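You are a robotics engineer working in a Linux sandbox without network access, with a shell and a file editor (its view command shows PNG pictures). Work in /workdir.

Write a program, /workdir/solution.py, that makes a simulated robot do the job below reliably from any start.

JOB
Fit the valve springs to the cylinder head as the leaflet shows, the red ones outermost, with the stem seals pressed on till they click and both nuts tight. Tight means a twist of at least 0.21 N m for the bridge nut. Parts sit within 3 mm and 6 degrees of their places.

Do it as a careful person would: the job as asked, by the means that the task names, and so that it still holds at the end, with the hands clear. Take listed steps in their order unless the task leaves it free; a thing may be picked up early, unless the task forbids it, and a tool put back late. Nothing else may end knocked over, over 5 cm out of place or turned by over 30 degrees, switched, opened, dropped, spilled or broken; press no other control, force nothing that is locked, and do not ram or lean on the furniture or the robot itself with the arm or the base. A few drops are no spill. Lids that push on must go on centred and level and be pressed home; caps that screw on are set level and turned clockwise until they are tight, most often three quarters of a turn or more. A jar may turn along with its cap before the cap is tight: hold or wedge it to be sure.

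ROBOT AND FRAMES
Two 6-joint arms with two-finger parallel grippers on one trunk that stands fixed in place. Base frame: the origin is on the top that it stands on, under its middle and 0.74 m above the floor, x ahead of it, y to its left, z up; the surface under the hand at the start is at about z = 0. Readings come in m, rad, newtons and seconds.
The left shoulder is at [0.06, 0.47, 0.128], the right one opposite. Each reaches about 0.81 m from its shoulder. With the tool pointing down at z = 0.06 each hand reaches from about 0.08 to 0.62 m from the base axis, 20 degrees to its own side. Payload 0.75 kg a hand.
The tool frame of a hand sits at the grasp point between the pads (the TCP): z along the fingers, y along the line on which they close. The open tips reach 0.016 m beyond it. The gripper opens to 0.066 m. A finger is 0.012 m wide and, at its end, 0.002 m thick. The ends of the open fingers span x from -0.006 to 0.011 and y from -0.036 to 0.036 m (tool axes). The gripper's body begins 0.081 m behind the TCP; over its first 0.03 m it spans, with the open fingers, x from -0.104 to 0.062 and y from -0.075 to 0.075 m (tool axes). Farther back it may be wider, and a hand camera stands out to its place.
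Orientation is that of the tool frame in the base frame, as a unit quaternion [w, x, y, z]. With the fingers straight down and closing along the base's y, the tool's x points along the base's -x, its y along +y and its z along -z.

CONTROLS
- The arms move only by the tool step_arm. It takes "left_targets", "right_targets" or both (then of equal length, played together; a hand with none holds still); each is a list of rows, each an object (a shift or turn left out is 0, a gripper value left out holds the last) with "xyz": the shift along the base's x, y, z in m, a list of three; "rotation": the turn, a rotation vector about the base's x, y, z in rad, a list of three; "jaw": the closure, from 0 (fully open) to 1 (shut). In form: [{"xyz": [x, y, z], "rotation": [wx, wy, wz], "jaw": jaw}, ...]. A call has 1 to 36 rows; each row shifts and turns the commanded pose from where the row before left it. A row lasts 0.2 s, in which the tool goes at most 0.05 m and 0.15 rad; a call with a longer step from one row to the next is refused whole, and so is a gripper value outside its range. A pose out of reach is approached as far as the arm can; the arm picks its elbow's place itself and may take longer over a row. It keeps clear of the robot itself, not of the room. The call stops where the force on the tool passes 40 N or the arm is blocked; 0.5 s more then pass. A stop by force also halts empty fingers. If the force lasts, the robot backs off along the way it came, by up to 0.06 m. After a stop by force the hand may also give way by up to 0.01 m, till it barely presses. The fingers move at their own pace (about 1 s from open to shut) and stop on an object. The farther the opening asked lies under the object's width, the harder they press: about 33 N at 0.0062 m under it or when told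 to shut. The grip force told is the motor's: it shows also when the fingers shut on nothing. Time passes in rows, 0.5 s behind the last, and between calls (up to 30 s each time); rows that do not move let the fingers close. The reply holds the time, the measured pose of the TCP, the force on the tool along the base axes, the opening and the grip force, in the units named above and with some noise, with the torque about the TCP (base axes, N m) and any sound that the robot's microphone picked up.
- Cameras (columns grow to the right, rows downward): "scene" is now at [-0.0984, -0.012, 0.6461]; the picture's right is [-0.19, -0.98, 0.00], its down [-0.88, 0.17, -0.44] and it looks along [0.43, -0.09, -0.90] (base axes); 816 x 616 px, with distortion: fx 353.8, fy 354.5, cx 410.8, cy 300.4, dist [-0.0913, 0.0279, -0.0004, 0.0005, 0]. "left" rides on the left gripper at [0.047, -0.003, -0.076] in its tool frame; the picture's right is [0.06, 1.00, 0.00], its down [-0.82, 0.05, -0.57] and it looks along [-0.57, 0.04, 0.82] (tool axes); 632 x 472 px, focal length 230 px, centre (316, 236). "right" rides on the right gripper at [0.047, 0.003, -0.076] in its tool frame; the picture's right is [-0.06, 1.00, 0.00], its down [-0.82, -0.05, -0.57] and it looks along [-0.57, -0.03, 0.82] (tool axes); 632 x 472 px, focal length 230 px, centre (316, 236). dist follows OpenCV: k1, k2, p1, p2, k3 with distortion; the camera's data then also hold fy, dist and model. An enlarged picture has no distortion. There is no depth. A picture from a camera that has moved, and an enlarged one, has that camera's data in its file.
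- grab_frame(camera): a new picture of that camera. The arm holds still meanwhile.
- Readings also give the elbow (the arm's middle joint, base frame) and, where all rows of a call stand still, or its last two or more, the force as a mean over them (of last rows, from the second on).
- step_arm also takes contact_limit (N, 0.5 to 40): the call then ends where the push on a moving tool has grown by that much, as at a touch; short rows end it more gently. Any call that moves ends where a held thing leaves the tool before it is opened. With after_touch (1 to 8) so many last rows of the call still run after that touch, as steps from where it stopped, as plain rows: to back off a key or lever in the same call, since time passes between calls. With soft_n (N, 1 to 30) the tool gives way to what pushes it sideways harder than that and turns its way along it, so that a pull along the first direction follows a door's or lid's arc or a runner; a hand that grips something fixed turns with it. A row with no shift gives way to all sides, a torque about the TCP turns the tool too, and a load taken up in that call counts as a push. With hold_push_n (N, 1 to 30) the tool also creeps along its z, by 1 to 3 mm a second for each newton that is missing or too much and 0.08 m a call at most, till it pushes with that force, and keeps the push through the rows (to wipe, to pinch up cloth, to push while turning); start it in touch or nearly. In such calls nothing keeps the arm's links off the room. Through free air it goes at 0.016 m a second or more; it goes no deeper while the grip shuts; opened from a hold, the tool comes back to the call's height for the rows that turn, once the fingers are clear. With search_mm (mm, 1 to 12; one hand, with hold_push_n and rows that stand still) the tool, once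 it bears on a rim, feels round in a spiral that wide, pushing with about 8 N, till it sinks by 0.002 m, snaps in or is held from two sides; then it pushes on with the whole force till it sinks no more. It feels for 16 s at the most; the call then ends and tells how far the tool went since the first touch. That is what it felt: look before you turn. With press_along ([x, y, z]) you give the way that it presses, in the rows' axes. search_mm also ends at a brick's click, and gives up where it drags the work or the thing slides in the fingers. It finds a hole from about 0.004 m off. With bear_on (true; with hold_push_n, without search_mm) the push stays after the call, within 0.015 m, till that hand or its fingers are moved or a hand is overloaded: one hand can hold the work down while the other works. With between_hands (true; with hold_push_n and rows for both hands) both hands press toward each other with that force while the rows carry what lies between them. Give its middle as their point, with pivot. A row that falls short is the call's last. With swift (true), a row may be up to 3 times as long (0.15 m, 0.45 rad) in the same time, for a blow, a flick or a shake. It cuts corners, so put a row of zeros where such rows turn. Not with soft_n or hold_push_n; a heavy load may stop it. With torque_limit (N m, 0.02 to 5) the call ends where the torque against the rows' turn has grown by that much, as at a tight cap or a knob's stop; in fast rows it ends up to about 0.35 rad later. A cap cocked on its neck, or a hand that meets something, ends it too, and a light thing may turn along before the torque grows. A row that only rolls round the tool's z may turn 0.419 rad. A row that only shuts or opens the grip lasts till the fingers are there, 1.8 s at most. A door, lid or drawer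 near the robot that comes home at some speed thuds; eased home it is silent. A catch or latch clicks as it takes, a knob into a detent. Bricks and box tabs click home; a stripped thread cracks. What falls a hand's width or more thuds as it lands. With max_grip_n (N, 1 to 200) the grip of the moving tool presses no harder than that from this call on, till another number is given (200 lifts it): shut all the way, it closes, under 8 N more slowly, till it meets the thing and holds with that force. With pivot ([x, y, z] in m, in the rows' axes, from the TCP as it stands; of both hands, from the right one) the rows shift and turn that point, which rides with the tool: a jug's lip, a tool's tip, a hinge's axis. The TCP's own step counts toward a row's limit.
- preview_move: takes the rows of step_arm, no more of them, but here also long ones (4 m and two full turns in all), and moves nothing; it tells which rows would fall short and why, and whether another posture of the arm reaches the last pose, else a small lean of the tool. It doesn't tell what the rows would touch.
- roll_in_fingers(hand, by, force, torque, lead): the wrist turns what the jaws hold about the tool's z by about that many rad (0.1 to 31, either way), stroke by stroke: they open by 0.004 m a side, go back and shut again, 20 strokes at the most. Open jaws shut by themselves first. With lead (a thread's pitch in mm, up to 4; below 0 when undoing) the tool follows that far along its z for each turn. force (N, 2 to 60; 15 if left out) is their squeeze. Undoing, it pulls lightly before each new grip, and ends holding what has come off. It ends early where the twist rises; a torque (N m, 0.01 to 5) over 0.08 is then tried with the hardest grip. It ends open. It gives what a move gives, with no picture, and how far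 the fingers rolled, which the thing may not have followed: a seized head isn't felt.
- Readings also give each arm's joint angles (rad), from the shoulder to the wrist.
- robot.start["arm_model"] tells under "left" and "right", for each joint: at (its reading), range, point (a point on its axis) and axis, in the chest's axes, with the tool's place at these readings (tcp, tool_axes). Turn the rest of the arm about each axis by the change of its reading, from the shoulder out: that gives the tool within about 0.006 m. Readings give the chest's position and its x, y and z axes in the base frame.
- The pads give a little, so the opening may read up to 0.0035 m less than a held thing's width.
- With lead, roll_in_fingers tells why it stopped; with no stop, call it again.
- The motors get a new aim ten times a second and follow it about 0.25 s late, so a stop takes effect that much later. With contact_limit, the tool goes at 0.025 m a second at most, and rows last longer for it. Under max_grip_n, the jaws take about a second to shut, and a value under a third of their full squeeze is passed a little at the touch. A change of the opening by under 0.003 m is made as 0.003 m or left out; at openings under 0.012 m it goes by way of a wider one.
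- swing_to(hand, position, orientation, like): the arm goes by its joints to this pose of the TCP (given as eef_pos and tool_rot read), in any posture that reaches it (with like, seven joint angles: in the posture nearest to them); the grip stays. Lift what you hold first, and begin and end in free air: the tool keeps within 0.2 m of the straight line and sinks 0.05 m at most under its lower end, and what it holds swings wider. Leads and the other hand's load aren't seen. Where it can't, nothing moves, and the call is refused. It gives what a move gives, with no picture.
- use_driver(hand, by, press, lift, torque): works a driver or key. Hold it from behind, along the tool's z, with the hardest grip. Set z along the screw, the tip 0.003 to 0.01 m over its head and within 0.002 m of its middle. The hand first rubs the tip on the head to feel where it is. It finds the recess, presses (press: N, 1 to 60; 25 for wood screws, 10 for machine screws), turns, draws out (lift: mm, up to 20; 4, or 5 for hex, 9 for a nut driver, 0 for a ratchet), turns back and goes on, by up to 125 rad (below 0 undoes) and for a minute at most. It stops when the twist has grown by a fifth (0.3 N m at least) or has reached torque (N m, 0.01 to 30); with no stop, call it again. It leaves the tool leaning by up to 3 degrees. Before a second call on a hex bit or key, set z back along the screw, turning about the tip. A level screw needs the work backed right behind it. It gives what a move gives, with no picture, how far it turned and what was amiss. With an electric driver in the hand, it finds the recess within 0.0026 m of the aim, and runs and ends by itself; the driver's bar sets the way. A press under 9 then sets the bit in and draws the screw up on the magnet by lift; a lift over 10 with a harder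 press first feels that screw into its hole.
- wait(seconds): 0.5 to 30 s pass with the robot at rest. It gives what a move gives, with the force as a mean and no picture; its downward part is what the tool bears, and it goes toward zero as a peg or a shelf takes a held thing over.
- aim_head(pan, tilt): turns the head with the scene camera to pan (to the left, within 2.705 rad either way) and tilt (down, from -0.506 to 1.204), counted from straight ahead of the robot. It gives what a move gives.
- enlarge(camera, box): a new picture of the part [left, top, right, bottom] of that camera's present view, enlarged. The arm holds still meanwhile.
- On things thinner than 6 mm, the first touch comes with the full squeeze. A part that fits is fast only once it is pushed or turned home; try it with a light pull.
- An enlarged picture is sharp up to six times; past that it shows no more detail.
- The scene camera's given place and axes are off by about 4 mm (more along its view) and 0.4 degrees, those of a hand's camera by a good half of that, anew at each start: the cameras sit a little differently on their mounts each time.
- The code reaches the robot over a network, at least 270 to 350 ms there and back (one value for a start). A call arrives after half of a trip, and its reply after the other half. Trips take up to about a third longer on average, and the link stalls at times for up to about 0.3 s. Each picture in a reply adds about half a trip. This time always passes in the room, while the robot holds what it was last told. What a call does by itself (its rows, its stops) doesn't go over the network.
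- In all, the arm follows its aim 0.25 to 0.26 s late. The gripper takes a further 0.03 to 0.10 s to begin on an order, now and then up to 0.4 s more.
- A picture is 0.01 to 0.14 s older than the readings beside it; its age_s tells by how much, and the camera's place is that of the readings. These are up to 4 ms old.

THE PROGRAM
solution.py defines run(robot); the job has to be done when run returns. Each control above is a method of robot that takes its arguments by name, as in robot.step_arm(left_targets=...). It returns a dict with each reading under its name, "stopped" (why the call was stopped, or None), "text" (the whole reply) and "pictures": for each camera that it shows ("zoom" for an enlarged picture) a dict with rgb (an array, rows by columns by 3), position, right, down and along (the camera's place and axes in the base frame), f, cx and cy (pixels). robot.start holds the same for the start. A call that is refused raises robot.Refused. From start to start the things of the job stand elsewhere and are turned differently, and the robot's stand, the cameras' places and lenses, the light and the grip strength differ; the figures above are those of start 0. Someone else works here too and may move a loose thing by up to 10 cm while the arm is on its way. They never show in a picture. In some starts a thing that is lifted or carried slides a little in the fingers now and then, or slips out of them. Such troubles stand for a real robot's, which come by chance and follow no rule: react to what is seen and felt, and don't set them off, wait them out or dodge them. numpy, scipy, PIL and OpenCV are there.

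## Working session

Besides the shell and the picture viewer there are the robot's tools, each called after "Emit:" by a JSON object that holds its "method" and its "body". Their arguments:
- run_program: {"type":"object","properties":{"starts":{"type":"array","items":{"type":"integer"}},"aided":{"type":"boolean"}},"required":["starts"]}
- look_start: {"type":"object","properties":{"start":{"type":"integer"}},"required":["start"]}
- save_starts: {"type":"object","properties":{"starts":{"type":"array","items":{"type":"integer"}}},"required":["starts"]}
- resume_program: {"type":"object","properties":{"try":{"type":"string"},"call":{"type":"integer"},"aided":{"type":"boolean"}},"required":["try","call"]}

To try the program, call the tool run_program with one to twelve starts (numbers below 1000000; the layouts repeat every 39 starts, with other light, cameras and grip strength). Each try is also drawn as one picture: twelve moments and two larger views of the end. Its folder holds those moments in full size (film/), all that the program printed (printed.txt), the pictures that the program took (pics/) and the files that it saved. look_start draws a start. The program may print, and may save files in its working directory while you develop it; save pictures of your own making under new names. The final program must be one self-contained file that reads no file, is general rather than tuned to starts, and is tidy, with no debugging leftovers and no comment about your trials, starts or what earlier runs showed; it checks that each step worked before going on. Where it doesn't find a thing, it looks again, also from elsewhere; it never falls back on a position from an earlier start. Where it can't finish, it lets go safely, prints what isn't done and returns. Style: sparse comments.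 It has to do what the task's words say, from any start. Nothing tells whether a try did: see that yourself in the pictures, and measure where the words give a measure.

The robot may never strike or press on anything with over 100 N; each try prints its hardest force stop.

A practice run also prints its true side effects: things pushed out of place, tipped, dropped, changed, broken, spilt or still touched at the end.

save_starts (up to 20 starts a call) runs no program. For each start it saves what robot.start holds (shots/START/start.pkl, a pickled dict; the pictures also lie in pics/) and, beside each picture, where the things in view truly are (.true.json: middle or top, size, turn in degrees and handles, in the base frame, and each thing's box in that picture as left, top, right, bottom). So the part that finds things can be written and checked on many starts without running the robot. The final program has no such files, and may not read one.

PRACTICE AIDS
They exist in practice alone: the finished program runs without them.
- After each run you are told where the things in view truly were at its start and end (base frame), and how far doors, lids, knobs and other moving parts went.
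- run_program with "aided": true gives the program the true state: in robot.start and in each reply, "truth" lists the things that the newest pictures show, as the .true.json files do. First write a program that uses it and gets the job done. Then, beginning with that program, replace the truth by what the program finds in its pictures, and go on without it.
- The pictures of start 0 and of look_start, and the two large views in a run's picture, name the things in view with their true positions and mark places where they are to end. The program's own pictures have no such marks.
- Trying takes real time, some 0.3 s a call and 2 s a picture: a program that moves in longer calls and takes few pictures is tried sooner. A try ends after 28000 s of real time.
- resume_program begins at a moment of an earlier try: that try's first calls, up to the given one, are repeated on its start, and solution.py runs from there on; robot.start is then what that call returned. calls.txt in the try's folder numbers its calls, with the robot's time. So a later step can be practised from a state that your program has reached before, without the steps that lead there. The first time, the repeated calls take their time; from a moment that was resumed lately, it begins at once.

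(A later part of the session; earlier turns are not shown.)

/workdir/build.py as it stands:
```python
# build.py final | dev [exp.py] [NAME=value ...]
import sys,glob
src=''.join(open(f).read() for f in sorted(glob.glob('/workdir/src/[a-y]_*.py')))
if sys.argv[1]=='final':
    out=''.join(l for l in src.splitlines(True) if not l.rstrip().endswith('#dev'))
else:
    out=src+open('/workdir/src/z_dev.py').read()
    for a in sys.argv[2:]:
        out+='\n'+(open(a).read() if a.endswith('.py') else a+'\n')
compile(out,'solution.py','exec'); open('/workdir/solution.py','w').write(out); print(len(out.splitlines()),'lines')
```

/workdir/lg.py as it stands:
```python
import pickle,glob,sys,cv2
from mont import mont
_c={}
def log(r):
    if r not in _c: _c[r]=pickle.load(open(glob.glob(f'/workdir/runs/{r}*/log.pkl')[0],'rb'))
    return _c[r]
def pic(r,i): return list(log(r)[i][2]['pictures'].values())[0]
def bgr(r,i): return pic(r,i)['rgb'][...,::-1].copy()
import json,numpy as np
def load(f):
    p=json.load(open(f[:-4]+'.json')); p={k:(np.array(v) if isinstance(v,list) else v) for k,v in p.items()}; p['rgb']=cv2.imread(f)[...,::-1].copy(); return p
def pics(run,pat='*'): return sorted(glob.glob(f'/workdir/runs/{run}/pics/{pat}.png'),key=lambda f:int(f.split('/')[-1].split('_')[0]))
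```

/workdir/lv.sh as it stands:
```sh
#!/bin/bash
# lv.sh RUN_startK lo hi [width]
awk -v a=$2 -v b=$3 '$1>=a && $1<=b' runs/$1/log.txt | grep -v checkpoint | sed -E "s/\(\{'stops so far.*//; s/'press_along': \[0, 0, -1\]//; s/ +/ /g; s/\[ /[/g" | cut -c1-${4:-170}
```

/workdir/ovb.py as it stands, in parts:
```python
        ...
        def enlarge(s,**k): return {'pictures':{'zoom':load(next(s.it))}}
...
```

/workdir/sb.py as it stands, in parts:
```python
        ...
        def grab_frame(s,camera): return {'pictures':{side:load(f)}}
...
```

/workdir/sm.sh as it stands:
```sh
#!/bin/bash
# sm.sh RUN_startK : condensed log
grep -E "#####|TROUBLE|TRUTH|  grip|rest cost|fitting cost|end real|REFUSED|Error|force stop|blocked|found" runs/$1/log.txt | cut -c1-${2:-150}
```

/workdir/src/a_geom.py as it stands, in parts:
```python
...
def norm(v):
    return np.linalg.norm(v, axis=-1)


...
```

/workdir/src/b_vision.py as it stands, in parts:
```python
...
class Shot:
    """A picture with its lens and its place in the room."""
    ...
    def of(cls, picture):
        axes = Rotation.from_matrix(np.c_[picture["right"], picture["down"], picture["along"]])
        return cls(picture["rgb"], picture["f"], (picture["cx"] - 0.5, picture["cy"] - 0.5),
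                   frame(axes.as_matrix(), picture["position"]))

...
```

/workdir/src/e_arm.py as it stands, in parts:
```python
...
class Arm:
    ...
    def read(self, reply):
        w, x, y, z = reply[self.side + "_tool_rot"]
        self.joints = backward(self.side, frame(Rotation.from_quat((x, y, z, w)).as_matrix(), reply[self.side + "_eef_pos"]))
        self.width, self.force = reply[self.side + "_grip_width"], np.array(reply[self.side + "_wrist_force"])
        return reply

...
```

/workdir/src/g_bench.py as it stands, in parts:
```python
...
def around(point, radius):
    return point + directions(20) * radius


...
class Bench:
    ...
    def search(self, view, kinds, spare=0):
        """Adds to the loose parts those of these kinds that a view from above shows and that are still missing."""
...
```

```bash
cd /workdir && ./lv.sh 024_start12 648 668 200; ./lv.sh 024_start12 728 750 200
```

```text
 648 1105 > step r 8 [-1. -0.4 47.3] pos [327.7 -161.8 190.8] F [-0.9 0.1 -2. ] w 40.5 
 649 1105 sight head 0.56 7 [-0.19 -0.08 0.61 0.42 -0.16 0.13]
 650 1105 TRUTH bridge nut [0.325, -0.163, 0.142] tilt 0
 650 1105 recheck nut 0.30 [325.9 -162.6 141.7] t1 moved [0.41 0.26 -0.25]
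 650 1105 over seat [0.42 0.26 7.25] tilt 0.5
 650 1105 ##### run_down 113 0.001 attempt 0
 651 1108 > step l 1 [0. 0. 0.] 0.33333333333333337 pos [249.1 472.1 298.2] F [1. 0. 0.2] w 43.8 
 652 1112 > step r 14 [-81.5 -309.3 93.2] pos [249.8 -468.6 298.7] F [1.4 0.8 2.5] w 40.5 
 653 1116 > step l 19 [75.7 -410.8 -105.6] pos [326. 65.2 185.7] F [-3.8 5.6 -1.9] w 43.8 
 654 1116 sight head 0.62 7 [-0.02 -0.88 -0.11 0.08 -0.05 -0.09]
 655 1116 TRUTH bridge nut [0.325, 0.063, 0.142] tilt 0
 655 1116 recheck nut 0.33 [325.9 62.6 141.9] t1 moved [0.49 -0.54 3.39]
 655 1116 over seat [0.49 -0.53 7.39] tilt 0.8
 655 1116 over seat [0.49 -0.53 7.39] tilt 0.8
 656 1119 > step l 5 [1.2 3.1 -22.6] pos [326. 63. 159.9] F [3. -5.1 1.4] w 43.8 
 657 1120 > step l 2 [0.5 -0.3 -10.7] pos [325.8 63.6 154.7] F [1.2 -2.1 1.9] w 43.8 
 658 1122 > step l 2 [0.9 -2.4 6.6] pos [325.6 64.3 154.7] F [-1.7 2.6 -1.2] w 43.8 
 659 1123 > step l 1 [0. 0. 0.] 1.0 pos [326. 64.5 156.3] F [-2.9 3.4 0.5] w 28.6 
 660 1131 > step l 36 [-1.3 1.7 -0.7] {'torque_limit': 0.22} pos [329.9 64.6 161.9] F [3.8 -4.6 4.4] w 28.4 
 661 1132 > step l 1 [0. -0. -0.] {'torque_limit': 0.22} pos [330. 64.4 161.9] F [2.1 -1.1 2.6] w 28.4 
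 661 1132 stroke 0.22 None q6 2.50 [-0.08, -0.03, 0.09] None nut in tool [-3.06 3.35 18.39]
 662 1133 > step l 1 [0. 0. 0.] 0.33333333333333337 pos [328.4 64.3 161.6] F [0.8 -2.7 0.6] w 44.4 
 663 1141 > step l 36 [0.3 -0.5 3.8] pos [326.1 66.1 161. ] F [-1.4 4. -1.7] w 44.4 {'heard': 'thud'}
 664 1142 > step l 1 [-0. 0. 0.] pos [326. 66. 161.1] F [-2.2 1.5 -0.8] w 44.4 
 665 1142 sight head 0.63 7 [-0.08 -0.71 -0.42 0.24 -0. -0.09]
 666 1142 TRUTH bridge nut [0.41, 0.178, 0.008] tilt 0
 666 1142 recheck nut 0.04 [326.3 55.3 134.8] t16 moved [0.82 -7.83 -6.03]
 666 1142 TROUBLE a nut does not sit right
 667 1145 > step l 1 [0. 0. 0.] 0.2666666666666667 pos [326.2 65.6 161.3] F [0.7 -0.2 0.3] w 48.4 
 668 1146 > step l 5 [-1.2 -0.2 25.4] pos [325.6 65.9 189.9] F [-3.2 5.2 -1.8] w 48.4 
 728 1237 > step l 1 [0. 0. 0.] 0.33333333333333337 pos [326. 60.5 190.7] F [-0.8 1.9 0.7] w 44.4 
 729 1244 > step l 28 [-2.6 3.9 -0.6] pos [325.8 64.7 187. ] F [2.6 -3.3 1.1] w 44.4 
 730 1244 sight head 0.60 7 [-0.09 -0.65 -0.38 0. 0.21 -0.05]
 731 1244 TRUTH bridge nut [0.325, 0.063, 0.142] tilt 0
 731 1244 recheck nut 0.34 [326.1 62.8 141.6] t0 moved [0.62 -0.35 3.1 ]
 731 1244 over seat [0.61 -0.35 7.1 ] tilt 0.5
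 731 1244 over seat [0.61 -0.35 7.1 ] tilt 0.5
 732 1247 > step l 5 [2.1 -0.8 -30.2] pos [325.9 61. 159.7] F [2.7 -3. 2. ] w 44.4 
 733 1248 > step l 2 [0.3 1.6 -1.9] pos [325.5 62.8 153.7] F [3.6 -5.6 0.6] w 44.4 
 734 1249 > step l 2 [1.4 -1.5 6.3] pos [324.9 62.7 157. ] F [-1. 0.4 -1.8] w 44.4 
 735 1251 > step l 2 [-0.4 2.5 -4.9] pos [326.8 63. 155.9] F [1.7 -5.8 0.7] w 44.4 
 736 1252 > step l 1 [0. 0. 0.] 1.0 pos [326. 63. 154.6] F [2.3 -4.9 0. ] w 28.6 
 737 1260 > step l 36 [-1.3 -2.3 -7.3] {'torque_limit': 0.22} pos [326.2 62.9 153.4] F [2.6 -4.2 4.8] w 28.6 
 738 1261 > step l 1 [0. -0. -0.] {'torque_limit': 0.22} pos [326.2 62.8 153.4] F [0.9 -3.3 4.8] w 28.6 
 738 1261 stroke 0.22 None q6 2.50 [-0.12, 0.21, 0.07] None nut in tool [-0.07 0.35 10.11]
 739 1263 > step l 1 [0. 0. 0.] 0.33333333333333337 pos [325.8 62.9 153.4] F [0.2 1.5 0. ] w 43.8 
 740 1271 > step l 36 [0.2 -0.7 2.9] pos [326. 62.7 153.9] F [0.6 -0.9 0.3] w 43.8 
 741 1272 > step l 1 [-0. 0. 0.] pos [326.7 62.2 154. ] F [1.6 -1.4 0.4] w 43.8 
 742 1272 sight head 0.62 7 [0.28 -0.27 -0.37 0.1 0.13 0.03]
 743 1272 TRUTH bridge nut [0.325, 0.063, 0.141] tilt 0
 743 1272 recheck nut 0.33 [326.2 62.8 141.1] t1 moved [0.72 -0.32 0.51]
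 743 1272 over seat [0.71 -0.31 6.6 ] tilt 0.8
 743 1272 over seat [0.71 -0.31 6.6 ] tilt 0.8
 744 1274 > step l 2 [0.5 0.5 8.7] pos [325.8 62.9 154.2] F [0.7 -1.2 -1.9] w 43.8 
 745 1276 > step l 1 [0. 0. 0.] 1.0 pos [326.1 63. 154.4] F [1.7 -3.4 0. ] w 29.0 
 746 1285 > step l 36 [-0.9 0.4 -10.8] {'torque_limit': 0.22} pos [325.4 62.8 153.5] F [2.1 -3.4 2. ] w 29.0 
 747 1287 > step l 1 [0. -0. -0.] {'torque_limit': 0.22} pos [325.4 62.9 153.4] F [2. -2.7 1.6] w 29.0 
 747 1287 stroke 0.22 None q6 2.49 [-0.03, 0.0, 0.04] None nut in tool [0.9 0.14 10.79]
 748 1288 > step l 1 [0. 0. 0.] 0.33333333333333337 pos [325.8 64.2 151.2] F [1.3 -4.8 0.7] w 44.0 
 749 1296 > step l 36 [0.1 0.6 0.9] pos [325.5 64.7 151.5] F [0.9 -1.5 0.2] w 44.0 
 750 1297 > step l 1 [-0. 0. 0.] pos [325.7 64.6 151.6] F [1.6 -2.1 -0.4] w 44.0 
```

```bash
cd /workdir && cat > tmp/st.py <<'E'
import re,glob,numpy as np
rows=[]
for f in sorted(glob.glob('runs/02[2-4]_*/log.txt')):
    L=open(f).read().split('\n'); h=None; prev=None
    for l in L:
        m=re.search(r'over seat \[\s*(\S+)\s+(\S+)\s+([^\s\]]+)',l)
        if m: h=float(m.group(3))
        m=re.search(r'> step (\w) (\d+) \[([^\]]*)\](.*)pos \[([^\]]*)\] F \[([^\]]*)\] w (\S+)',l)
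        if m:
            d,p,F=[np.array(m.group(k).split(),float) for k in (3,5,6)]
            if 'torque_limit' in m.group(4) and int(m.group(2))>30 and h and h>6.9:
                rows.append((f[5:16],l[:4],h,d[2],p[2]-prev[0][2],np.linalg.norm((p-prev[0])[:2]),prev[1][2],F[2],prev[0][2]))
            prev=p,F
for r in sorted(rows,key=lambda r:r[3]): print(r[0],r[1],'h %.1f cmd %.1f dz %.1f dxy %.1f F0 %.1f F1 %.1f z0 %.1f'%r[2:])
E
./py tmp/st.py
```

```text
023_start3/  591 h 7.1 cmd -8.6 dz -1.0 dxy 1.6 F0 -2.0 F1 2.6 z0 153.0
022_start1/  868 h 10.0 cmd -8.3 dz -0.5 dxy 0.2 F0 -0.3 F1 2.7 z0 159.8
022_start1/ 1857 h 9.6 cmd -8.3 dz 0.2 dxy 2.1 F0 0.4 F1 0.4 z0 160.0
022_start1/ 1766 h 9.6 cmd -8.1 dz -0.4 dxy 0.7 F0 0.9 F1 3.3 z0 159.9
022_start1/ 1486 h 9.7 cmd -7.8 dz -1.0 dxy 1.8 F0 -0.3 F1 1.6 z0 160.4
022_start1/ 1424 h 9.9 cmd -7.7 dz -0.4 dxy 1.9 F0 -0.8 F1 2.7 z0 161.0
023_start16  575 h 7.7 cmd -7.7 dz -0.4 dxy 0.6 F0 0.8 F1 1.4 z0 154.7
022_start1/ 1619 h 9.8 cmd -7.6 dz 0.3 dxy 2.0 F0 -0.5 F1 0.4 z0 160.2
022_start4/  683 h 13.2 cmd -7.6 dz 0.6 dxy 1.4 F0 -0.2 F1 -0.5 z0 163.9
024_start29  559 h 7.5 cmd -7.5 dz -1.1 dxy 0.3 F0 -3.5 F1 0.7 z0 154.7
022_start1/ 1509 h 9.7 cmd -7.4 dz -0.5 dxy 0.7 F0 -0.2 F1 4.0 z0 161.8
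022_start1/ 1627 h 9.8 cmd -7.4 dz 0.0 dxy 1.3 F0 -0.3 F1 -0.2 z0 162.0
022_start1/ 1655 h 9.6 cmd -7.4 dz 0.0 dxy 1.6 F0 0.0 F1 -0.1 z0 161.4
022_start1/ 1063 h 9.8 cmd -7.3 dz -0.5 dxy 1.3 F0 -0.2 F1 -0.1 z0 160.5
024_start12  737 h 7.1 cmd -7.3 dz -1.2 dxy 0.2 F0 0.0 F1 4.8 z0 154.6
022_start1/ 1122 h 9.8 cmd -7.2 dz -0.4 dxy 0.8 F0 -0.5 F1 2.0 z0 160.0
022_start1/ 1826 h 9.8 cmd -7.2 dz -0.6 dxy 0.6 F0 0.2 F1 2.4 z0 159.8
022_start1/ 1114 h 9.9 cmd -7.1 dz 0.1 dxy 1.1 F0 0.5 F1 1.3 z0 161.7
022_start1/ 1211 h 9.8 cmd -7.1 dz -0.2 dxy 0.6 F0 -0.1 F1 1.7 z0 160.4
022_start1/ 1478 h 9.8 cmd -7.1 dz -0.3 dxy 1.1 F0 0.4 F1 3.1 z0 161.2
022_start1/ 1056 h 9.6 cmd -7.0 dz 0.0 dxy 0.6 F0 -0.7 F1 0.4 z0 159.6
022_start6/  587 h 7.3 cmd -7.0 dz -1.1 dxy 1.6 F0 0.3 F1 4.5 z0 154.2
023_start13  697 h 8.2 cmd -6.9 dz -0.6 dxy 2.1 F0 1.1 F1 2.1 z0 154.9
022_start1/ 1204 h 9.8 cmd -6.8 dz 0.4 dxy 1.1 F0 -0.5 F1 1.2 z0 160.4
022_start1/ 1566 h 9.6 cmd -6.8 dz -0.4 dxy 0.5 F0 -0.1 F1 1.9 z0 161.5
022_start1/ 1834 h 9.7 cmd -6.6 dz 0.2 dxy 2.0 F0 0.5 F1 1.9 z0 160.9
023_start21  608 h 7.4 cmd -6.6 dz -0.9 dxy 0.8 F0 0.5 F1 0.2 z0 155.6
022_start4/  729 h 13.3 cmd -6.4 dz 2.1 dxy 0.7 F0 -0.5 F1 0.1 z0 162.6
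024_start25  566 h 7.5 cmd -6.4 dz -0.7 dxy 1.6 F0 -0.7 F1 0.3 z0 153.4
022_start1/  834 h 9.7 cmd -6.2 dz -0.6 dxy 2.1 F0 0.2 F1 2.8 z0 162.2
022_start4/  716 h 13.3 cmd -6.2 dz 1.6 dxy 2.2 F0 -0.1 F1 -0.6 z0 162.8
022_start1/ 1551 h 9.4 cmd -6.0 dz -0.4 dxy 1.0 F0 0.5 F1 2.8 z0 160.4
023_start3/  584 h 7.4 cmd -6.0 dz -0.9 dxy 1.2 F0 -0.8 F1 3.4 z0 154.0
022_start1/ 1091 h 9.8 cmd -5.9 dz 0.7 dxy 0.5 F0 0.1 F1 0.2 z0 159.2
022_start1/ 1432 h 9.7 cmd -5.9 dz 0.3 dxy 1.5 F0 -0.6 F1 2.3 z0 158.7
022_start2/  656 h 7.4 cmd -5.9 dz -0.7 dxy 1.3 F0 0.9 F1 -0.8 z0 156.8
022_start4/  703 h 13.0 cmd -5.8 dz 2.0 dxy 2.0 F0 1.4 F1 0.7 z0 163.0
024_start29  620 h 7.3 cmd -5.8 dz -0.8 dxy 1.3 F0 -0.9 F1 -0.7 z0 153.2
024_start35  632 h 7.5 cmd -5.8 dz -1.3 dxy 0.5 F0 0.1 F1 0.9 z0 157.4
022_start1/ 1005 h 9.6 cmd -5.4 dz -0.1 dxy 1.5 F0 0.4 F1 1.7 z0 160.0
022_start1/ 1219 h 9.8 cmd -5.4 dz 0.4 dxy 1.0 F0 -0.5 F1 0.1 z0 158.8
022_start1/ 1105 h 9.8 cmd -5.3 dz -0.2 dxy 0.5 F0 1.1 F1 3.2 z0 158.4
022_start1/ 1744 h 9.7 cmd -5.3 dz 0.7 dxy 1.9 F0 0.7 F1 -0.8 z0 159.9
024_start35  707 h 7.1 cmd -5.3 dz -0.8 dxy 0.7 F0 0.6 F1 0.9 z0 157.2
022_start4/  691 h 13.1 cmd -5.2 dz -1.3 dxy 2.4 F0 -0.3 F1 2.7 z0 162.8
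022_start4/  675 h 13.2 cmd -5.1 dz 1.2 dxy 1.7 F0 0.3 F1 -0.7 z0 165.0
022_start1/ 1026 h 9.7 cmd -5.0 dz -0.4 dxy 1.4 F0 -0.7 F1 2.0 z0 157.9
022_start1/ 1440 h 9.8 cmd -5.0 dz 0.4 dxy 1.4 F0 -1.2 F1 0.9 z0 160.9
022_start1/ 1816 h 9.9 cmd -5.0 dz 0.6 dxy 2.7 F0 0.4 F1 -0.2 z0 158.0
022_start1/  900 h 10.0 cmd -4.9 dz 0.1 dxy 0.9 F0 -0.2 F1 1.1 z0 161.8
022_start1/ 1849 h 9.7 cmd -4.9 dz 0.0 dxy 0.4 F0 -0.3 F1 1.2 z0 158.2
022_start1/  918 h 10.0 cmd -4.8 dz 0.8 dxy 1.4 F0 -0.1 F1 0.0 z0 160.0
022_start1/ 1277 h 9.6 cmd -4.8 dz 0.4 dxy 0.7 F0 0.0 F1 0.9 z0 159.1
022_start1/ 1809 h 9.6 cmd -4.8 dz 0.3 dxy 0.9 F0 0.2 F1 3.3 z0 158.1
022_start1/  884 h 9.6 cmd -4.7 dz -0.3 dxy 0.9 F0 -0.1 F1 3.3 z0 157.8
022_start1/ 1177 h 9.7 cmd -4.7 dz 1.1 dxy 1.7 F0 0.6 F1 -0.4 z0 158.1
022_start1/ 1248 h 9.7 cmd -4.7 dz 0.0 dxy 1.1 F0 1.2 F1 2.8 z0 158.0
022_start1/ 1772 h 9.6 cmd -4.7 dz 1.4 dxy 0.9 F0 0.3 F1 1.9 z0 158.4
022_start1/  926 h 9.8 cmd -4.6 dz 0.4 dxy 0.6 F0 0.2 F1 0.6 z0 158.9
022_start1/  981 h 9.6 cmd -4.6 dz -0.4 dxy 0.9 F0 0.6 F1 4.5 z0 158.6
022_start1/  988 h 9.9 cmd -4.6 dz -0.2 dxy 0.2 F0 1.1 F1 2.2 z0 158.9
022_start1/ 1130 h 9.8 cmd -4.6 dz 0.2 dxy 0.9 F0 0.4 F1 2.6 z0 158.5
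022_start1/ 1596 h 9.7 cmd -4.6 dz 0.0 dxy 0.4 F0 0.4 F1 1.5 z0 158.1
022_start1/ 1680 h 9.8 cmd -4.6 dz 0.6 dxy 1.3 F0 0.8 F1 -0.5 z0 159.2
022_start1/  809 h 9.9 cmd -4.5 dz 0.3 dxy 0.7 F0 -0.1 F1 0.7 z0 158.7
022_start1/  933 h 9.8 cmd -4.5 dz 0.6 dxy 1.2 F0 1.0 F1 -0.5 z0 158.9
022_start1/ 1070 h 9.8 cmd -4.5 dz 0.5 dxy 0.6 F0 -0.4 F1 0.5 z0 159.0
022_start1/ 1787 h 9.5 cmd -4.5 dz 0.7 dxy 1.5 F0 1.1 F1 -0.5 z0 158.7
022_start1/ 1241 h 9.7 cmd -4.4 dz 0.3 dxy 1.4 F0 -0.3 F1 1.7 z0 158.8
022_start1/ 1262 h 9.6 cmd -4.4 dz -0.2 dxy 2.5 F0 1.3 F1 2.6 z0 158.8
022_start1/ 1328 h 9.7 cmd -4.4 dz 0.5 dxy 0.5 F0 0.0 F1 0.5 z0 158.8
022_start1/ 1359 h 9.6 cmd -4.4 dz 0.1 dxy 1.2 F0 -0.1 F1 -0.3 z0 158.7
022_start1/ 1379 h 9.8 cmd -4.4 dz 0.8 dxy 1.9 F0 -0.3 F1 1.1 z0 158.7
022_start1/ 1580 h 9.7 cmd -4.4 dz -0.2 dxy 1.7 F0 -0.4 F1 3.8 z0 158.9
022_start1/  796 h 9.7 cmd -4.3 dz 0.1 dxy 0.3 F0 1.4 F1 2.4 z0 159.6
022_start1/  861 h 9.7 cmd -4.3 dz -0.1 dxy 1.1 F0 0.1 F1 2.3 z0 159.3
022_start1/ 1321 h 9.8 cmd -4.3 dz 0.0 dxy 0.4 F0 0.7 F1 2.6 z0 159.1
022_start1/ 1603 h 9.8 cmd -4.3 dz -0.4 dxy 1.5 F0 -1.1 F1 2.8 z0 159.5
022_start1/ 1710 h 9.8 cmd -4.3 dz 0.8 dxy 0.5 F0 -0.7 F1 0.7 z0 159.0
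022_start1/ 1796 h 9.7 cmd -4.3 dz 0.1 dxy 0.2 F0 0.2 F1 2.2 z0 159.1
022_start1/ 1019 h 10.0 cmd -4.2 dz 0.5 dxy 0.6 F0 -0.2 F1 3.2 z0 159.6
022_start1/ 1163 h 9.6 cmd -4.2 dz 0.8 dxy 1.1 F0 0.4 F1 0.8 z0 159.4
022_start1/ 1284 h 9.9 cmd -4.2 dz 0.3 dxy 1.2 F0 0.1 F1 2.7 z0 159.6
022_start1/ 1365 h 9.5 cmd -4.2 dz 0.4 dxy 0.8 F0 0.1 F1 -0.3 z0 158.7
022_start1/ 1402 h 9.7 cmd -4.2 dz 0.0 dxy 0.4 F0 0.0 F1 1.8 z0 159.4
022_start1/ 1535 h 9.7 cmd -4.2 dz 0.8 dxy 1.6 F0 0.7 F1 -0.3 z0 159.4
022_start1/ 1572 h 9.8 cmd -4.2 dz 0.0 dxy 0.8 F0 -0.2 F1 2.5 z0 159.5
022_start1/ 1802 h 9.6 cmd -4.2 dz 0.8 dxy 1.2 F0 -0.1 F1 0.0 z0 158.9
022_start1/  772 h 9.8 cmd -4.1 dz -0.3 dxy 1.2 F0 -0.1 F1 3.0 z0 159.4
022_start1/  803 h 9.8 cmd -4.1 dz 0.0 dxy 1.0 F0 0.4 F1 0.0 z0 159.2
022_start1/  875 h 9.9 cmd -4.1 dz 0.8 dxy 1.4 F0 1.3 F1 1.4 z0 159.0
022_start1/ 1032 h 9.8 cmd -4.1 dz 0.1 dxy 0.9 F0 0.2 F1 1.1 z0 159.5
022_start1/ 1048 h 9.7 cmd -4.1 dz 0.5 dxy 0.9 F0 0.7 F1 1.5 z0 159.6
022_start1/ 1098 h 9.7 cmd -4.1 dz 0.4 dxy 0.7 F0 -0.8 F1 0.5 z0 159.1
022_start1/ 1255 h 9.7 cmd -4.1 dz -0.1 dxy 0.3 F0 0.4 F1 2.6 z0 159.2
022_start1/ 1292 h 9.7 cmd -4.1 dz 0.1 dxy 0.6 F0 -0.2 F1 0.3 z0 159.1
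022_start1/ 1336 h 9.7 cmd -4.1 dz -0.3 dxy 0.9 F0 1.6 F1 3.8 z0 159.0
022_start1/ 1544 h 9.5 cmd -4.1 dz 0.2 dxy 0.8 F0 0.1 F1 1.1 z0 159.0
022_start1/ 1781 h 9.7 cmd -4.1 dz 0.0 dxy 1.3 F0 -0.3 F1 2.8 z0 159.7
022_start1/  817 h 9.8 cmd -4.0 dz 0.1 dxy 1.2 F0 0.7 F1 2.2 z0 159.9
022_start1/  825 h 9.8 cmd -4.0 dz -0.2 dxy 1.0 F0 0.1 F1 2.5 z0 160.0
022_start1/  842 h 10.0 cmd -4.0 dz -0.2 dxy 0.4 F0 0.5 F1 2.8 z0 159.9
022_start1/ 1012 h 9.6 cmd -4.0 dz 0.0 dxy 1.4 F0 -0.1 F1 1.5 z0 158.9
022_start1/ 1227 h 9.9 cmd -4.0 dz -0.2 dxy 2.0 F0 0.7 F1 3.9 z0 159.9
022_start1/ 1314 h 9.8 cmd -4.0 dz 0.4 dxy 1.7 F0 0.0 F1 0.7 z0 160.8
022_start1/ 1351 h 9.9 cmd -4.0 dz 0.0 dxy 1.9 F0 1.5 F1 2.4 z0 160.0
022_start1/ 1388 h 9.7 cmd -4.0 dz 0.2 dxy 1.6 F0 1.2 F1 0.4 z0 159.5
022_start1/ 1448 h 9.7 cmd -4.0 dz -0.3 dxy 1.2 F0 0.8 F1 2.3 z0 159.2
022_start1/ 1610 h 9.8 cmd -4.0 dz 0.3 dxy 1.2 F0 0.3 F1 2.6 z0 159.8
022_start1/ 1695 h 9.6 cmd -4.0 dz 0.2 dxy 1.3 F0 2.0 F1 0.6 z0 159.5
022_start1/ 1842 h 9.7 cmd -4.0 dz -0.4 dxy 2.2 F0 -0.4 F1 2.3 z0 159.6
024_start29  551 h 8.0 cmd -4.0 dz -0.5 dxy 0.2 F0 -0.4 F1 0.6 z0 154.8
022_start1/ 1185 h 9.7 cmd -3.9 dz 0.0 dxy 0.5 F0 1.1 F1 0.0 z0 159.4
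022_start1/ 1234 h 9.8 cmd -3.9 dz -0.1 dxy 0.2 F0 0.8 F1 2.6 z0 159.2
022_start1/ 1463 h 9.8 cmd -3.9 dz 0.3 dxy 0.9 F0 -0.7 F1 -0.5 z0 160.0
022_start1/ 1558 h 9.8 cmd -3.9 dz 0.2 dxy 1.9 F0 0.9 F1 1.2 z0 160.3
022_start1/ 1727 h 9.6 cmd -3.9 dz -0.1 dxy 0.2 F0 0.3 F1 4.0 z0 159.2
022_start1/  756 h 9.7 cmd -3.8 dz -0.1 dxy 0.7 F0 0.6 F1 3.0 z0 159.5
022_start1/  779 h 9.7 cmd -3.8 dz -0.4 dxy 1.6 F0 -0.2 F1 2.7 z0 159.3
022_start1/  962 h 9.8 cmd -3.8 dz 0.0 dxy 1.7 F0 0.1 F1 0.8 z0 160.4
022_start1/ 1343 h 9.8 cmd -3.8 dz 0.2 dxy 1.8 F0 0.9 F1 3.5 z0 160.2
022_start1/ 1373 h 9.9 cmd -3.8 dz -0.4 dxy 0.9 F0 0.1 F1 2.7 z0 160.0
022_start1/ 1516 h 9.8 cmd -3.8 dz -0.7 dxy 1.2 F0 -0.1 F1 3.0 z0 159.5
023_start30  673 h 7.4 cmd -3.8 dz -0.8 dxy 0.7 F0 0.1 F1 1.0 z0 158.3
022_start1/ 1138 h 9.8 cmd -3.7 dz 0.4 dxy 0.5 F0 0.2 F1 0.3 z0 161.0
022_start1/ 1471 h 9.8 cmd -3.7 dz -0.2 dxy 0.8 F0 -0.3 F1 3.7 z0 160.1
022_start1/ 1673 h 9.7 cmd -3.7 dz -0.3 dxy 1.3 F0 0.8 F1 0.6 z0 159.8
024_start12  807 h 7.7 cmd -3.7 dz -0.9 dxy 1.4 F0 -0.2 F1 0.5 z0 155.7
022_start1/  742 h 9.6 cmd -3.6 dz 0.1 dxy 1.3 F0 -0.4 F1 1.7 z0 159.5
022_start1/ 1688 h 9.6 cmd -3.4 dz 0.5 dxy 2.1 F0 0.2 F1 3.0 z0 161.1
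022_start1/  788 h 9.8 cmd -3.2 dz 0.7 dxy 1.6 F0 0.2 F1 1.5 z0 160.4
022_start1/ 1588 h 9.8 cmd -3.2 dz -0.1 dxy 1.9 F0 0.0 F1 1.5 z0 159.4
022_start1/ 1040 h 9.8 cmd -3.1 dz 0.7 dxy 1.0 F0 1.5 F1 0.2 z0 158.1
022_start1/ 1495 h 9.9 cmd -3.1 dz -0.4 dxy 0.6 F0 0.0 F1 2.5 z0 160.4
022_start1/  893 h 9.8 cmd -2.9 dz 0.7 dxy 0.1 F0 0.4 F1 1.0 z0 159.6
022_start1/ 1269 h 9.9 cmd -2.9 dz 0.0 dxy 1.1 F0 0.9 F1 1.6 z0 162.1
022_start1/ 1735 h 9.6 cmd -2.9 dz 0.0 dxy 1.0 F0 0.6 F1 2.5 z0 159.7
022_start1/ 1171 h 9.8 cmd -2.7 dz 1.4 dxy 1.2 F0 -0.5 F1 0.4 z0 158.4
022_start1/ 1416 h 9.9 cmd -2.7 dz -0.2 dxy 1.2 F0 0.9 F1 0.4 z0 159.7
022_start1/ 1664 h 9.9 cmd -2.7 dz -0.3 dxy 1.6 F0 0.8 F1 5.0 z0 159.9
022_start1/  944 h 9.8 cmd -2.4 dz 0.5 dxy 1.6 F0 0.3 F1 2.5 z0 159.7
022_start1/ 1306 h 10.0 cmd -2.3 dz -0.1 dxy 2.4 F0 -0.6 F1 4.2 z0 161.2
022_start1/ 1456 h 9.8 cmd -2.1 dz -0.2 dxy 0.6 F0 1.2 F1 3.1 z0 158.7
022_start1/ 1757 h 9.6 cmd -1.3 dz 0.5 dxy 1.7 F0 0.0 F1 0.6 z0 160.8
022_start1/  996 h 9.9 cmd -1.0 dz 0.5 dxy 2.7 F0 0.3 F1 0.3 z0 159.8
022_start1/ 1720 h 9.8 cmd -1.0 dz 0.1 dxy 0.7 F0 0.0 F1 0.1 z0 159.8
022_start1/ 1147 h 9.6 cmd -0.8 dz -0.4 dxy 0.5 F0 -0.2 F1 2.9 z0 160.0
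022_start1/ 1528 h 9.8 cmd -0.8 dz 0.1 dxy 1.7 F0 0.6 F1 3.0 z0 160.0
022_start1/  954 h 9.7 cmd -0.7 dz 1.2 dxy 1.4 F0 -0.4 F1 -0.1 z0 159.6
024_start12  660 h 7.4 cmd -0.7 dz 5.6 dxy 3.9 F0 0.5 F1 4.4 z0 156.3
022_start1/  975 h 10.0 cmd -0.5 dz 0.0 dxy 1.0 F0 1.0 F1 2.8 z0 159.7
024_start36  581 h 7.0 cmd -0.5 dz -0.5 dxy 2.6 F0 0.1 F1 0.6 z0 154.9
022_start1/ 1395 h 9.7 cmd -0.4 dz 0.3 dxy 1.0 F0 0.6 F1 0.6 z0 160.1
022_start1/ 1502 h 9.7 cmd -0.2 dz 0.8 dxy 1.4 F0 0.2 F1 -0.6 z0 161.0
022_start1/ 1154 h 9.9 cmd -0.1 dz 0.5 dxy 2.0 F0 -0.8 F1 0.1 z0 160.2
023_start30  734 h 6.9 cmd 0.1 dz -0.8 dxy 1.3 F0 5.7 F1 2.9 z0 156.1
022_start1/ 1704 h 9.7 cmd 0.3 dz 0.5 dxy 0.8 F0 -0.2 F1 1.1 z0 158.2
023_start13  706 h 7.0 cmd 0.7 dz -0.9 dxy 1.7 F0 -0.4 F1 1.0 z0 154.5
022_start1/  673 h 7.1 cmd 1.1 dz -0.8 dxy 0.1 F0 -0.1 F1 2.3 z0 158.6
022_start6/  665 h 8.5 cmd 1.1 dz -1.5 dxy 1.0 F0 0.4 F1 1.4 z0 156.2
022_start1/  909 h 9.8 cmd 1.3 dz 1.1 dxy 2.8 F0 2.9 F1 -0.5 z0 160.3
023_start31  558 h 7.3 cmd 1.4 dz -0.8 dxy 1.9 F0 -0.8 F1 1.9 z0 153.9
022_start1/ 1648 h 9.9 cmd 1.6 dz 0.3 dxy 0.9 F0 -0.2 F1 1.2 z0 160.4
024_start36  645 h 7.7 cmd 1.6 dz -0.8 dxy 1.5 F0 5.9 F1 -0.8 z0 154.7
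024_start29  611 h 8.6 cmd 1.7 dz -0.9 dxy 0.7 F0 0.3 F1 1.9 z0 154.1
023_start29  573 h 7.8 cmd 1.9 dz -0.9 dxy 0.4 F0 6.7 F1 2.2 z0 154.9
022_start1/  854 h 9.8 cmd 2.2 dz 0.2 dxy 0.9 F0 1.9 F1 3.9 z0 159.3
024_start17  560 h 7.5 cmd 2.3 dz -1.0 dxy 2.2 F0 4.9 F1 1.8 z0 154.1
022_start1/  765 h 9.5 cmd 2.4 dz 0.4 dxy 0.6 F0 2.5 F1 1.3 z0 158.8
022_start1/ 1082 h 9.9 cmd 2.5 dz 1.1 dxy 2.4 F0 4.2 F1 -0.3 z0 158.5
022_start1/  749 h 9.7 cmd 2.8 dz 0.0 dxy 1.3 F0 3.4 F1 2.0 z0 159.0
022_start2/  729 h 7.2 cmd 2.8 dz -0.5 dxy 1.3 F0 2.9 F1 -2.5 z0 154.8
023_start21  666 h 7.0 cmd 2.8 dz -1.0 dxy 2.3 F0 3.3 F1 1.6 z0 153.2
024_start25  626 h 7.5 cmd 2.8 dz -0.7 dxy 3.1 F0 5.2 F1 3.8 z0 157.4
024_start35  699 h 8.5 cmd 3.0 dz -0.6 dxy 0.3 F0 3.1 F1 0.7 z0 159.1
022_start1/ 1196 h 9.7 cmd 3.1 dz 0.1 dxy 2.0 F0 1.2 F1 2.7 z0 159.8
022_start1/ 1639 h 9.8 cmd 3.1 dz 0.5 dxy 0.3 F0 6.1 F1 3.1 z0 160.0
022_start4/  604 h 7.6 cmd 3.1 dz -1.0 dxy 1.2 F0 3.2 F1 1.9 z0 154.7
023_start29  628 h 7.6 cmd 3.2 dz -0.9 dxy 1.1 F0 3.6 F1 1.1 z0 155.5
```

```bash
cd /workdir && ls exp | tail -5; sed -n '659,663p' runs/024_start12/calls.txt | cut -c1-150; cat > exp/e40.py <<'E'
def experiment(robot):
    for cam, box in (("left", [200, 120, 440, 300]), ("left", None)):
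        r = robot.enlarge(camera=cam, box=box) if box else robot.grab_frame(camera=cam)
        for t in r.get("truth", []):
            if "nut" in t["name"] or "bridge" in t["name"]: print(t)
    r = robot.grab_frame(camera="scene")
    s = Shot.of(r["pictures"]["scene"])
    robot.enlarge(camera="scene", box=s.box(around(np.array([0.325, 0.063, 0.145]), 0.04)))
E
./py build.py dev exp/e40.py
```

```text
e3.py
e4.py
e5.py
e6.py
e7.py
659 1122.8 s step_arm
660 1130.8 s step_arm
661 1131.9 s step_arm
662 1133.1 s step_arm
663 1141.1 s step_arm
2073 lines
```

Emit:
{"method": "resume_program", "body": {"try": "024_start12", "call": 661, "aided": true}}

```text
start 12: the program ran to its end; ended at 1134 s after 4 calls; force stops 0; side effects: vs nut0 is still touched; picture: runs/025_start12/film.png
truly, at the start (base frame, m): red valve spring middle [0.395, 0.122, 0.02], turned 78.0 degrees; spring retainer middle [0.363, -0.246, 0.019], turned -54.0 degrees; blue valve spring middle [0.396, 0.26, 0.02], turned 102.0 degrees; spring retainer middle [0.351, -0.315, 0.019], turned -57.0 degrees; blue valve spring middle [0.314, 0.203, 0.034], turned -3.0 degrees; spring retainer middle [0.474, -0.463, 0.005], turned -145.0 degrees; red valve spring middle [0.244, 0.14, 0.013], turned 100.0 degrees; spring retainer middle [0.468, -0.343, 0.005], turned 34.0 degrees; spring bridge middle [0.42, -0.365, 0.019], turned -90.0 degrees; stem seal middle [0.332, 0.103, 0.007], turned -80.0 degrees; stem seal middle [0.41, 0.221, 0.007], turned -45.0 degrees; stem seal middle [0.31, 0.293, 0.021], turned -173.0 degrees; stem seal middle [0.348, 0.23, 0.021], turned -79.0 degrees; bridge nut middle [0.36, -0.45, 0.022], turned -64.0 degrees; bridge nut middle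 [0.254, -0.436, 0.008], turned -37.0 degrees; twin head middle [0.325, -0.05, 0.071], turned -90.0 degrees
truly, at the end (base frame, m): red valve spring middle [0.326, -0.125, 0.092], turned 86.0 degrees; spring retainer middle [0.326, -0.025, 0.112], turned -53.0 degrees; blue valve spring middle [0.325, -0.024, 0.092], turned 57.0 degrees; spring retainer middle [0.326, 0.026, 0.112], turned -25.0 degrees; blue valve spring middle [0.325, -0.075, 0.092], turned 11.0 degrees; red valve spring middle [0.326, 0.025, 0.092], turned -137.0 degrees; spring bridge middle [0.325, -0.05, 0.122], turned -90.0 degrees; stem seal middle [0.325, 0.025, 0.085], turned 107.0 degrees; stem seal middle [0.325, -0.025, 0.085], turned -98.0 degrees; bridge nut middle [0.33, 0.064, 0.149], turned 115.0 degrees; bridge nut middle [0.325, -0.163, 0.142], turned -7.0 degrees; twin head middle [0.325, -0.05, 0.071], turned -90.0 degrees; spring board middle [0.325, 0.232, 0.01], turned -81.0 degrees; valve spring leaflet middle [0.603, -0.024, 0.133], turned -95.0 degrees; retainer board middle [0.365, -0.365, 0.011], turned -90.0 degrees
{'name': 'spring bridge', 'centre': [0.325, -0.05, 0.122], 'size': [0.256, 0.034, 0.01], 'yaw': -90.0, 'tilt': 0, 'foot_top_z': [0.117, 0.127]}
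{'name': 'bridge nut', 'centre': [0.33, 0.064, 0.148], 'size': [0.03, 0.03, 0.015], 'yaw': 115.0, 'tilt': 3, 'foot_top_z': [0.14, 0.157]}
{'name': 'bridge nut', 'centre': [0.325, -0.163, 0.142], 'size': [0.03, 0.03, 0.015], 'yaw': -7.0, 'tilt': 0, 'foot_top_z': [0.134, 0.149]}
{'name': 'spring bridge', 'centre': [0.325, -0.05, 0.122], 'size': [0.256, 0.034, 0.01], 'yaw': -90.0, 'tilt': 0, 'foot_top_z': [0.117, 0.127]}
{'name': 'bridge nut', 'centre': [0.33, 0.064, 0.149], 'size': [0.03, 0.03, 0.015], 'yaw': 115.0, 'tilt': 3, 'foot_top_z': [0.14, 0.157]}
{'name': 'bridge nut', 'centre': [0.325, -0.163, 0.142], 'size': [0.03, 0.03, 0.015], 'yaw': -7.0, 'tilt': 0, 'foot_top_z': [0.134, 0.149]}
```

```bash
cd /workdir && tail -12 dv.py | cut -c1-220; ./sm.sh 024_start20 | tail -32 | head -14; ./sm.sh 024_start18 | tail -40 | head -20
```

```text
class U(pickle.Unpickler):
    def find_class(s,m,n): return Exception if n=='Refused' else super().find_class(m,n)
    def persistent_load(s,k): return globals()[k[6:]] if k.startswith('class:') else NAMED[k]
def unp(f): return U(open(f,'rb')).load()
import os
def index(run):
    f=run+'/index.pkl'
    if not os.path.exists(f): pickle.dump({int(cv2.imread(p).sum(dtype=np.int64)):p for p in glob.glob(run+'/pics/*.png')},open(f,'wb'))
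    return pickle.load(open(f,'rb'))
def kept(f):
    key,ff,c,pose,clear,truth,rest=unp(f); shot=Shot(cv2.imread(index(f.split('/keep/')[0])[key])[...,::-1].copy(),ff,c,pose); shot.clear=cv2.imdecode(clear,0)
    return (shot,truth)+tuple(rest)
  58   111   rest cost inf False
  58   111 TROUBLE there is no place to put a seal down
  60   114 ##### advance seal -75 attempt 3
  60   114   fitting cost inf left lean 142
  60   114   rest cost inf False
  60   114 TROUBLE there is no place to put a seal down
  62   119 ##### advance seal -75 attempt 4
  62   119   fitting cost inf left lean 142
  62   119   rest cost inf False
  62   119 TROUBLE there is no place to put a seal down
  64   123 ##### advance seal -75 attempt 5
  64   123   fitting cost inf left lean 142
  64   123   rest cost inf False
  64   123 TROUBLE there is no place to put a seal down
 515   878 TROUBLE the right hand met something
 518   882 ##### advance nut 113 attempt 1
 522   888   grip nut tilt 63 lean 30 [ 1.09  0.   13.95] cost 0.6 [inf inf 7.3 inf]
 529   901   fitting cost inf right lean 75
 529   901   rest cost inf False
 529   901 TROUBLE there is no place to put a nut down
 531   906 ##### advance nut 113 attempt 2
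 531   906   fitting cost inf right lean 75
 531   906   rest cost inf False
 531   906 TROUBLE there is no place to put a nut down
 533   910 ##### advance nut 113 attempt 3
 533   910   fitting cost inf right lean 75
 533   910   rest cost inf False
 533   910 TROUBLE there is no place to put a nut down
 535   914 ##### advance nut 113 attempt 4
 535   914   fitting cost inf right lean 75
 535   914   rest cost inf False
 535   914 TROUBLE there is no place to put a nut down
 537   918 ##### advance nut 113 attempt 5
 537   918   fitting cost inf right lean 75
```

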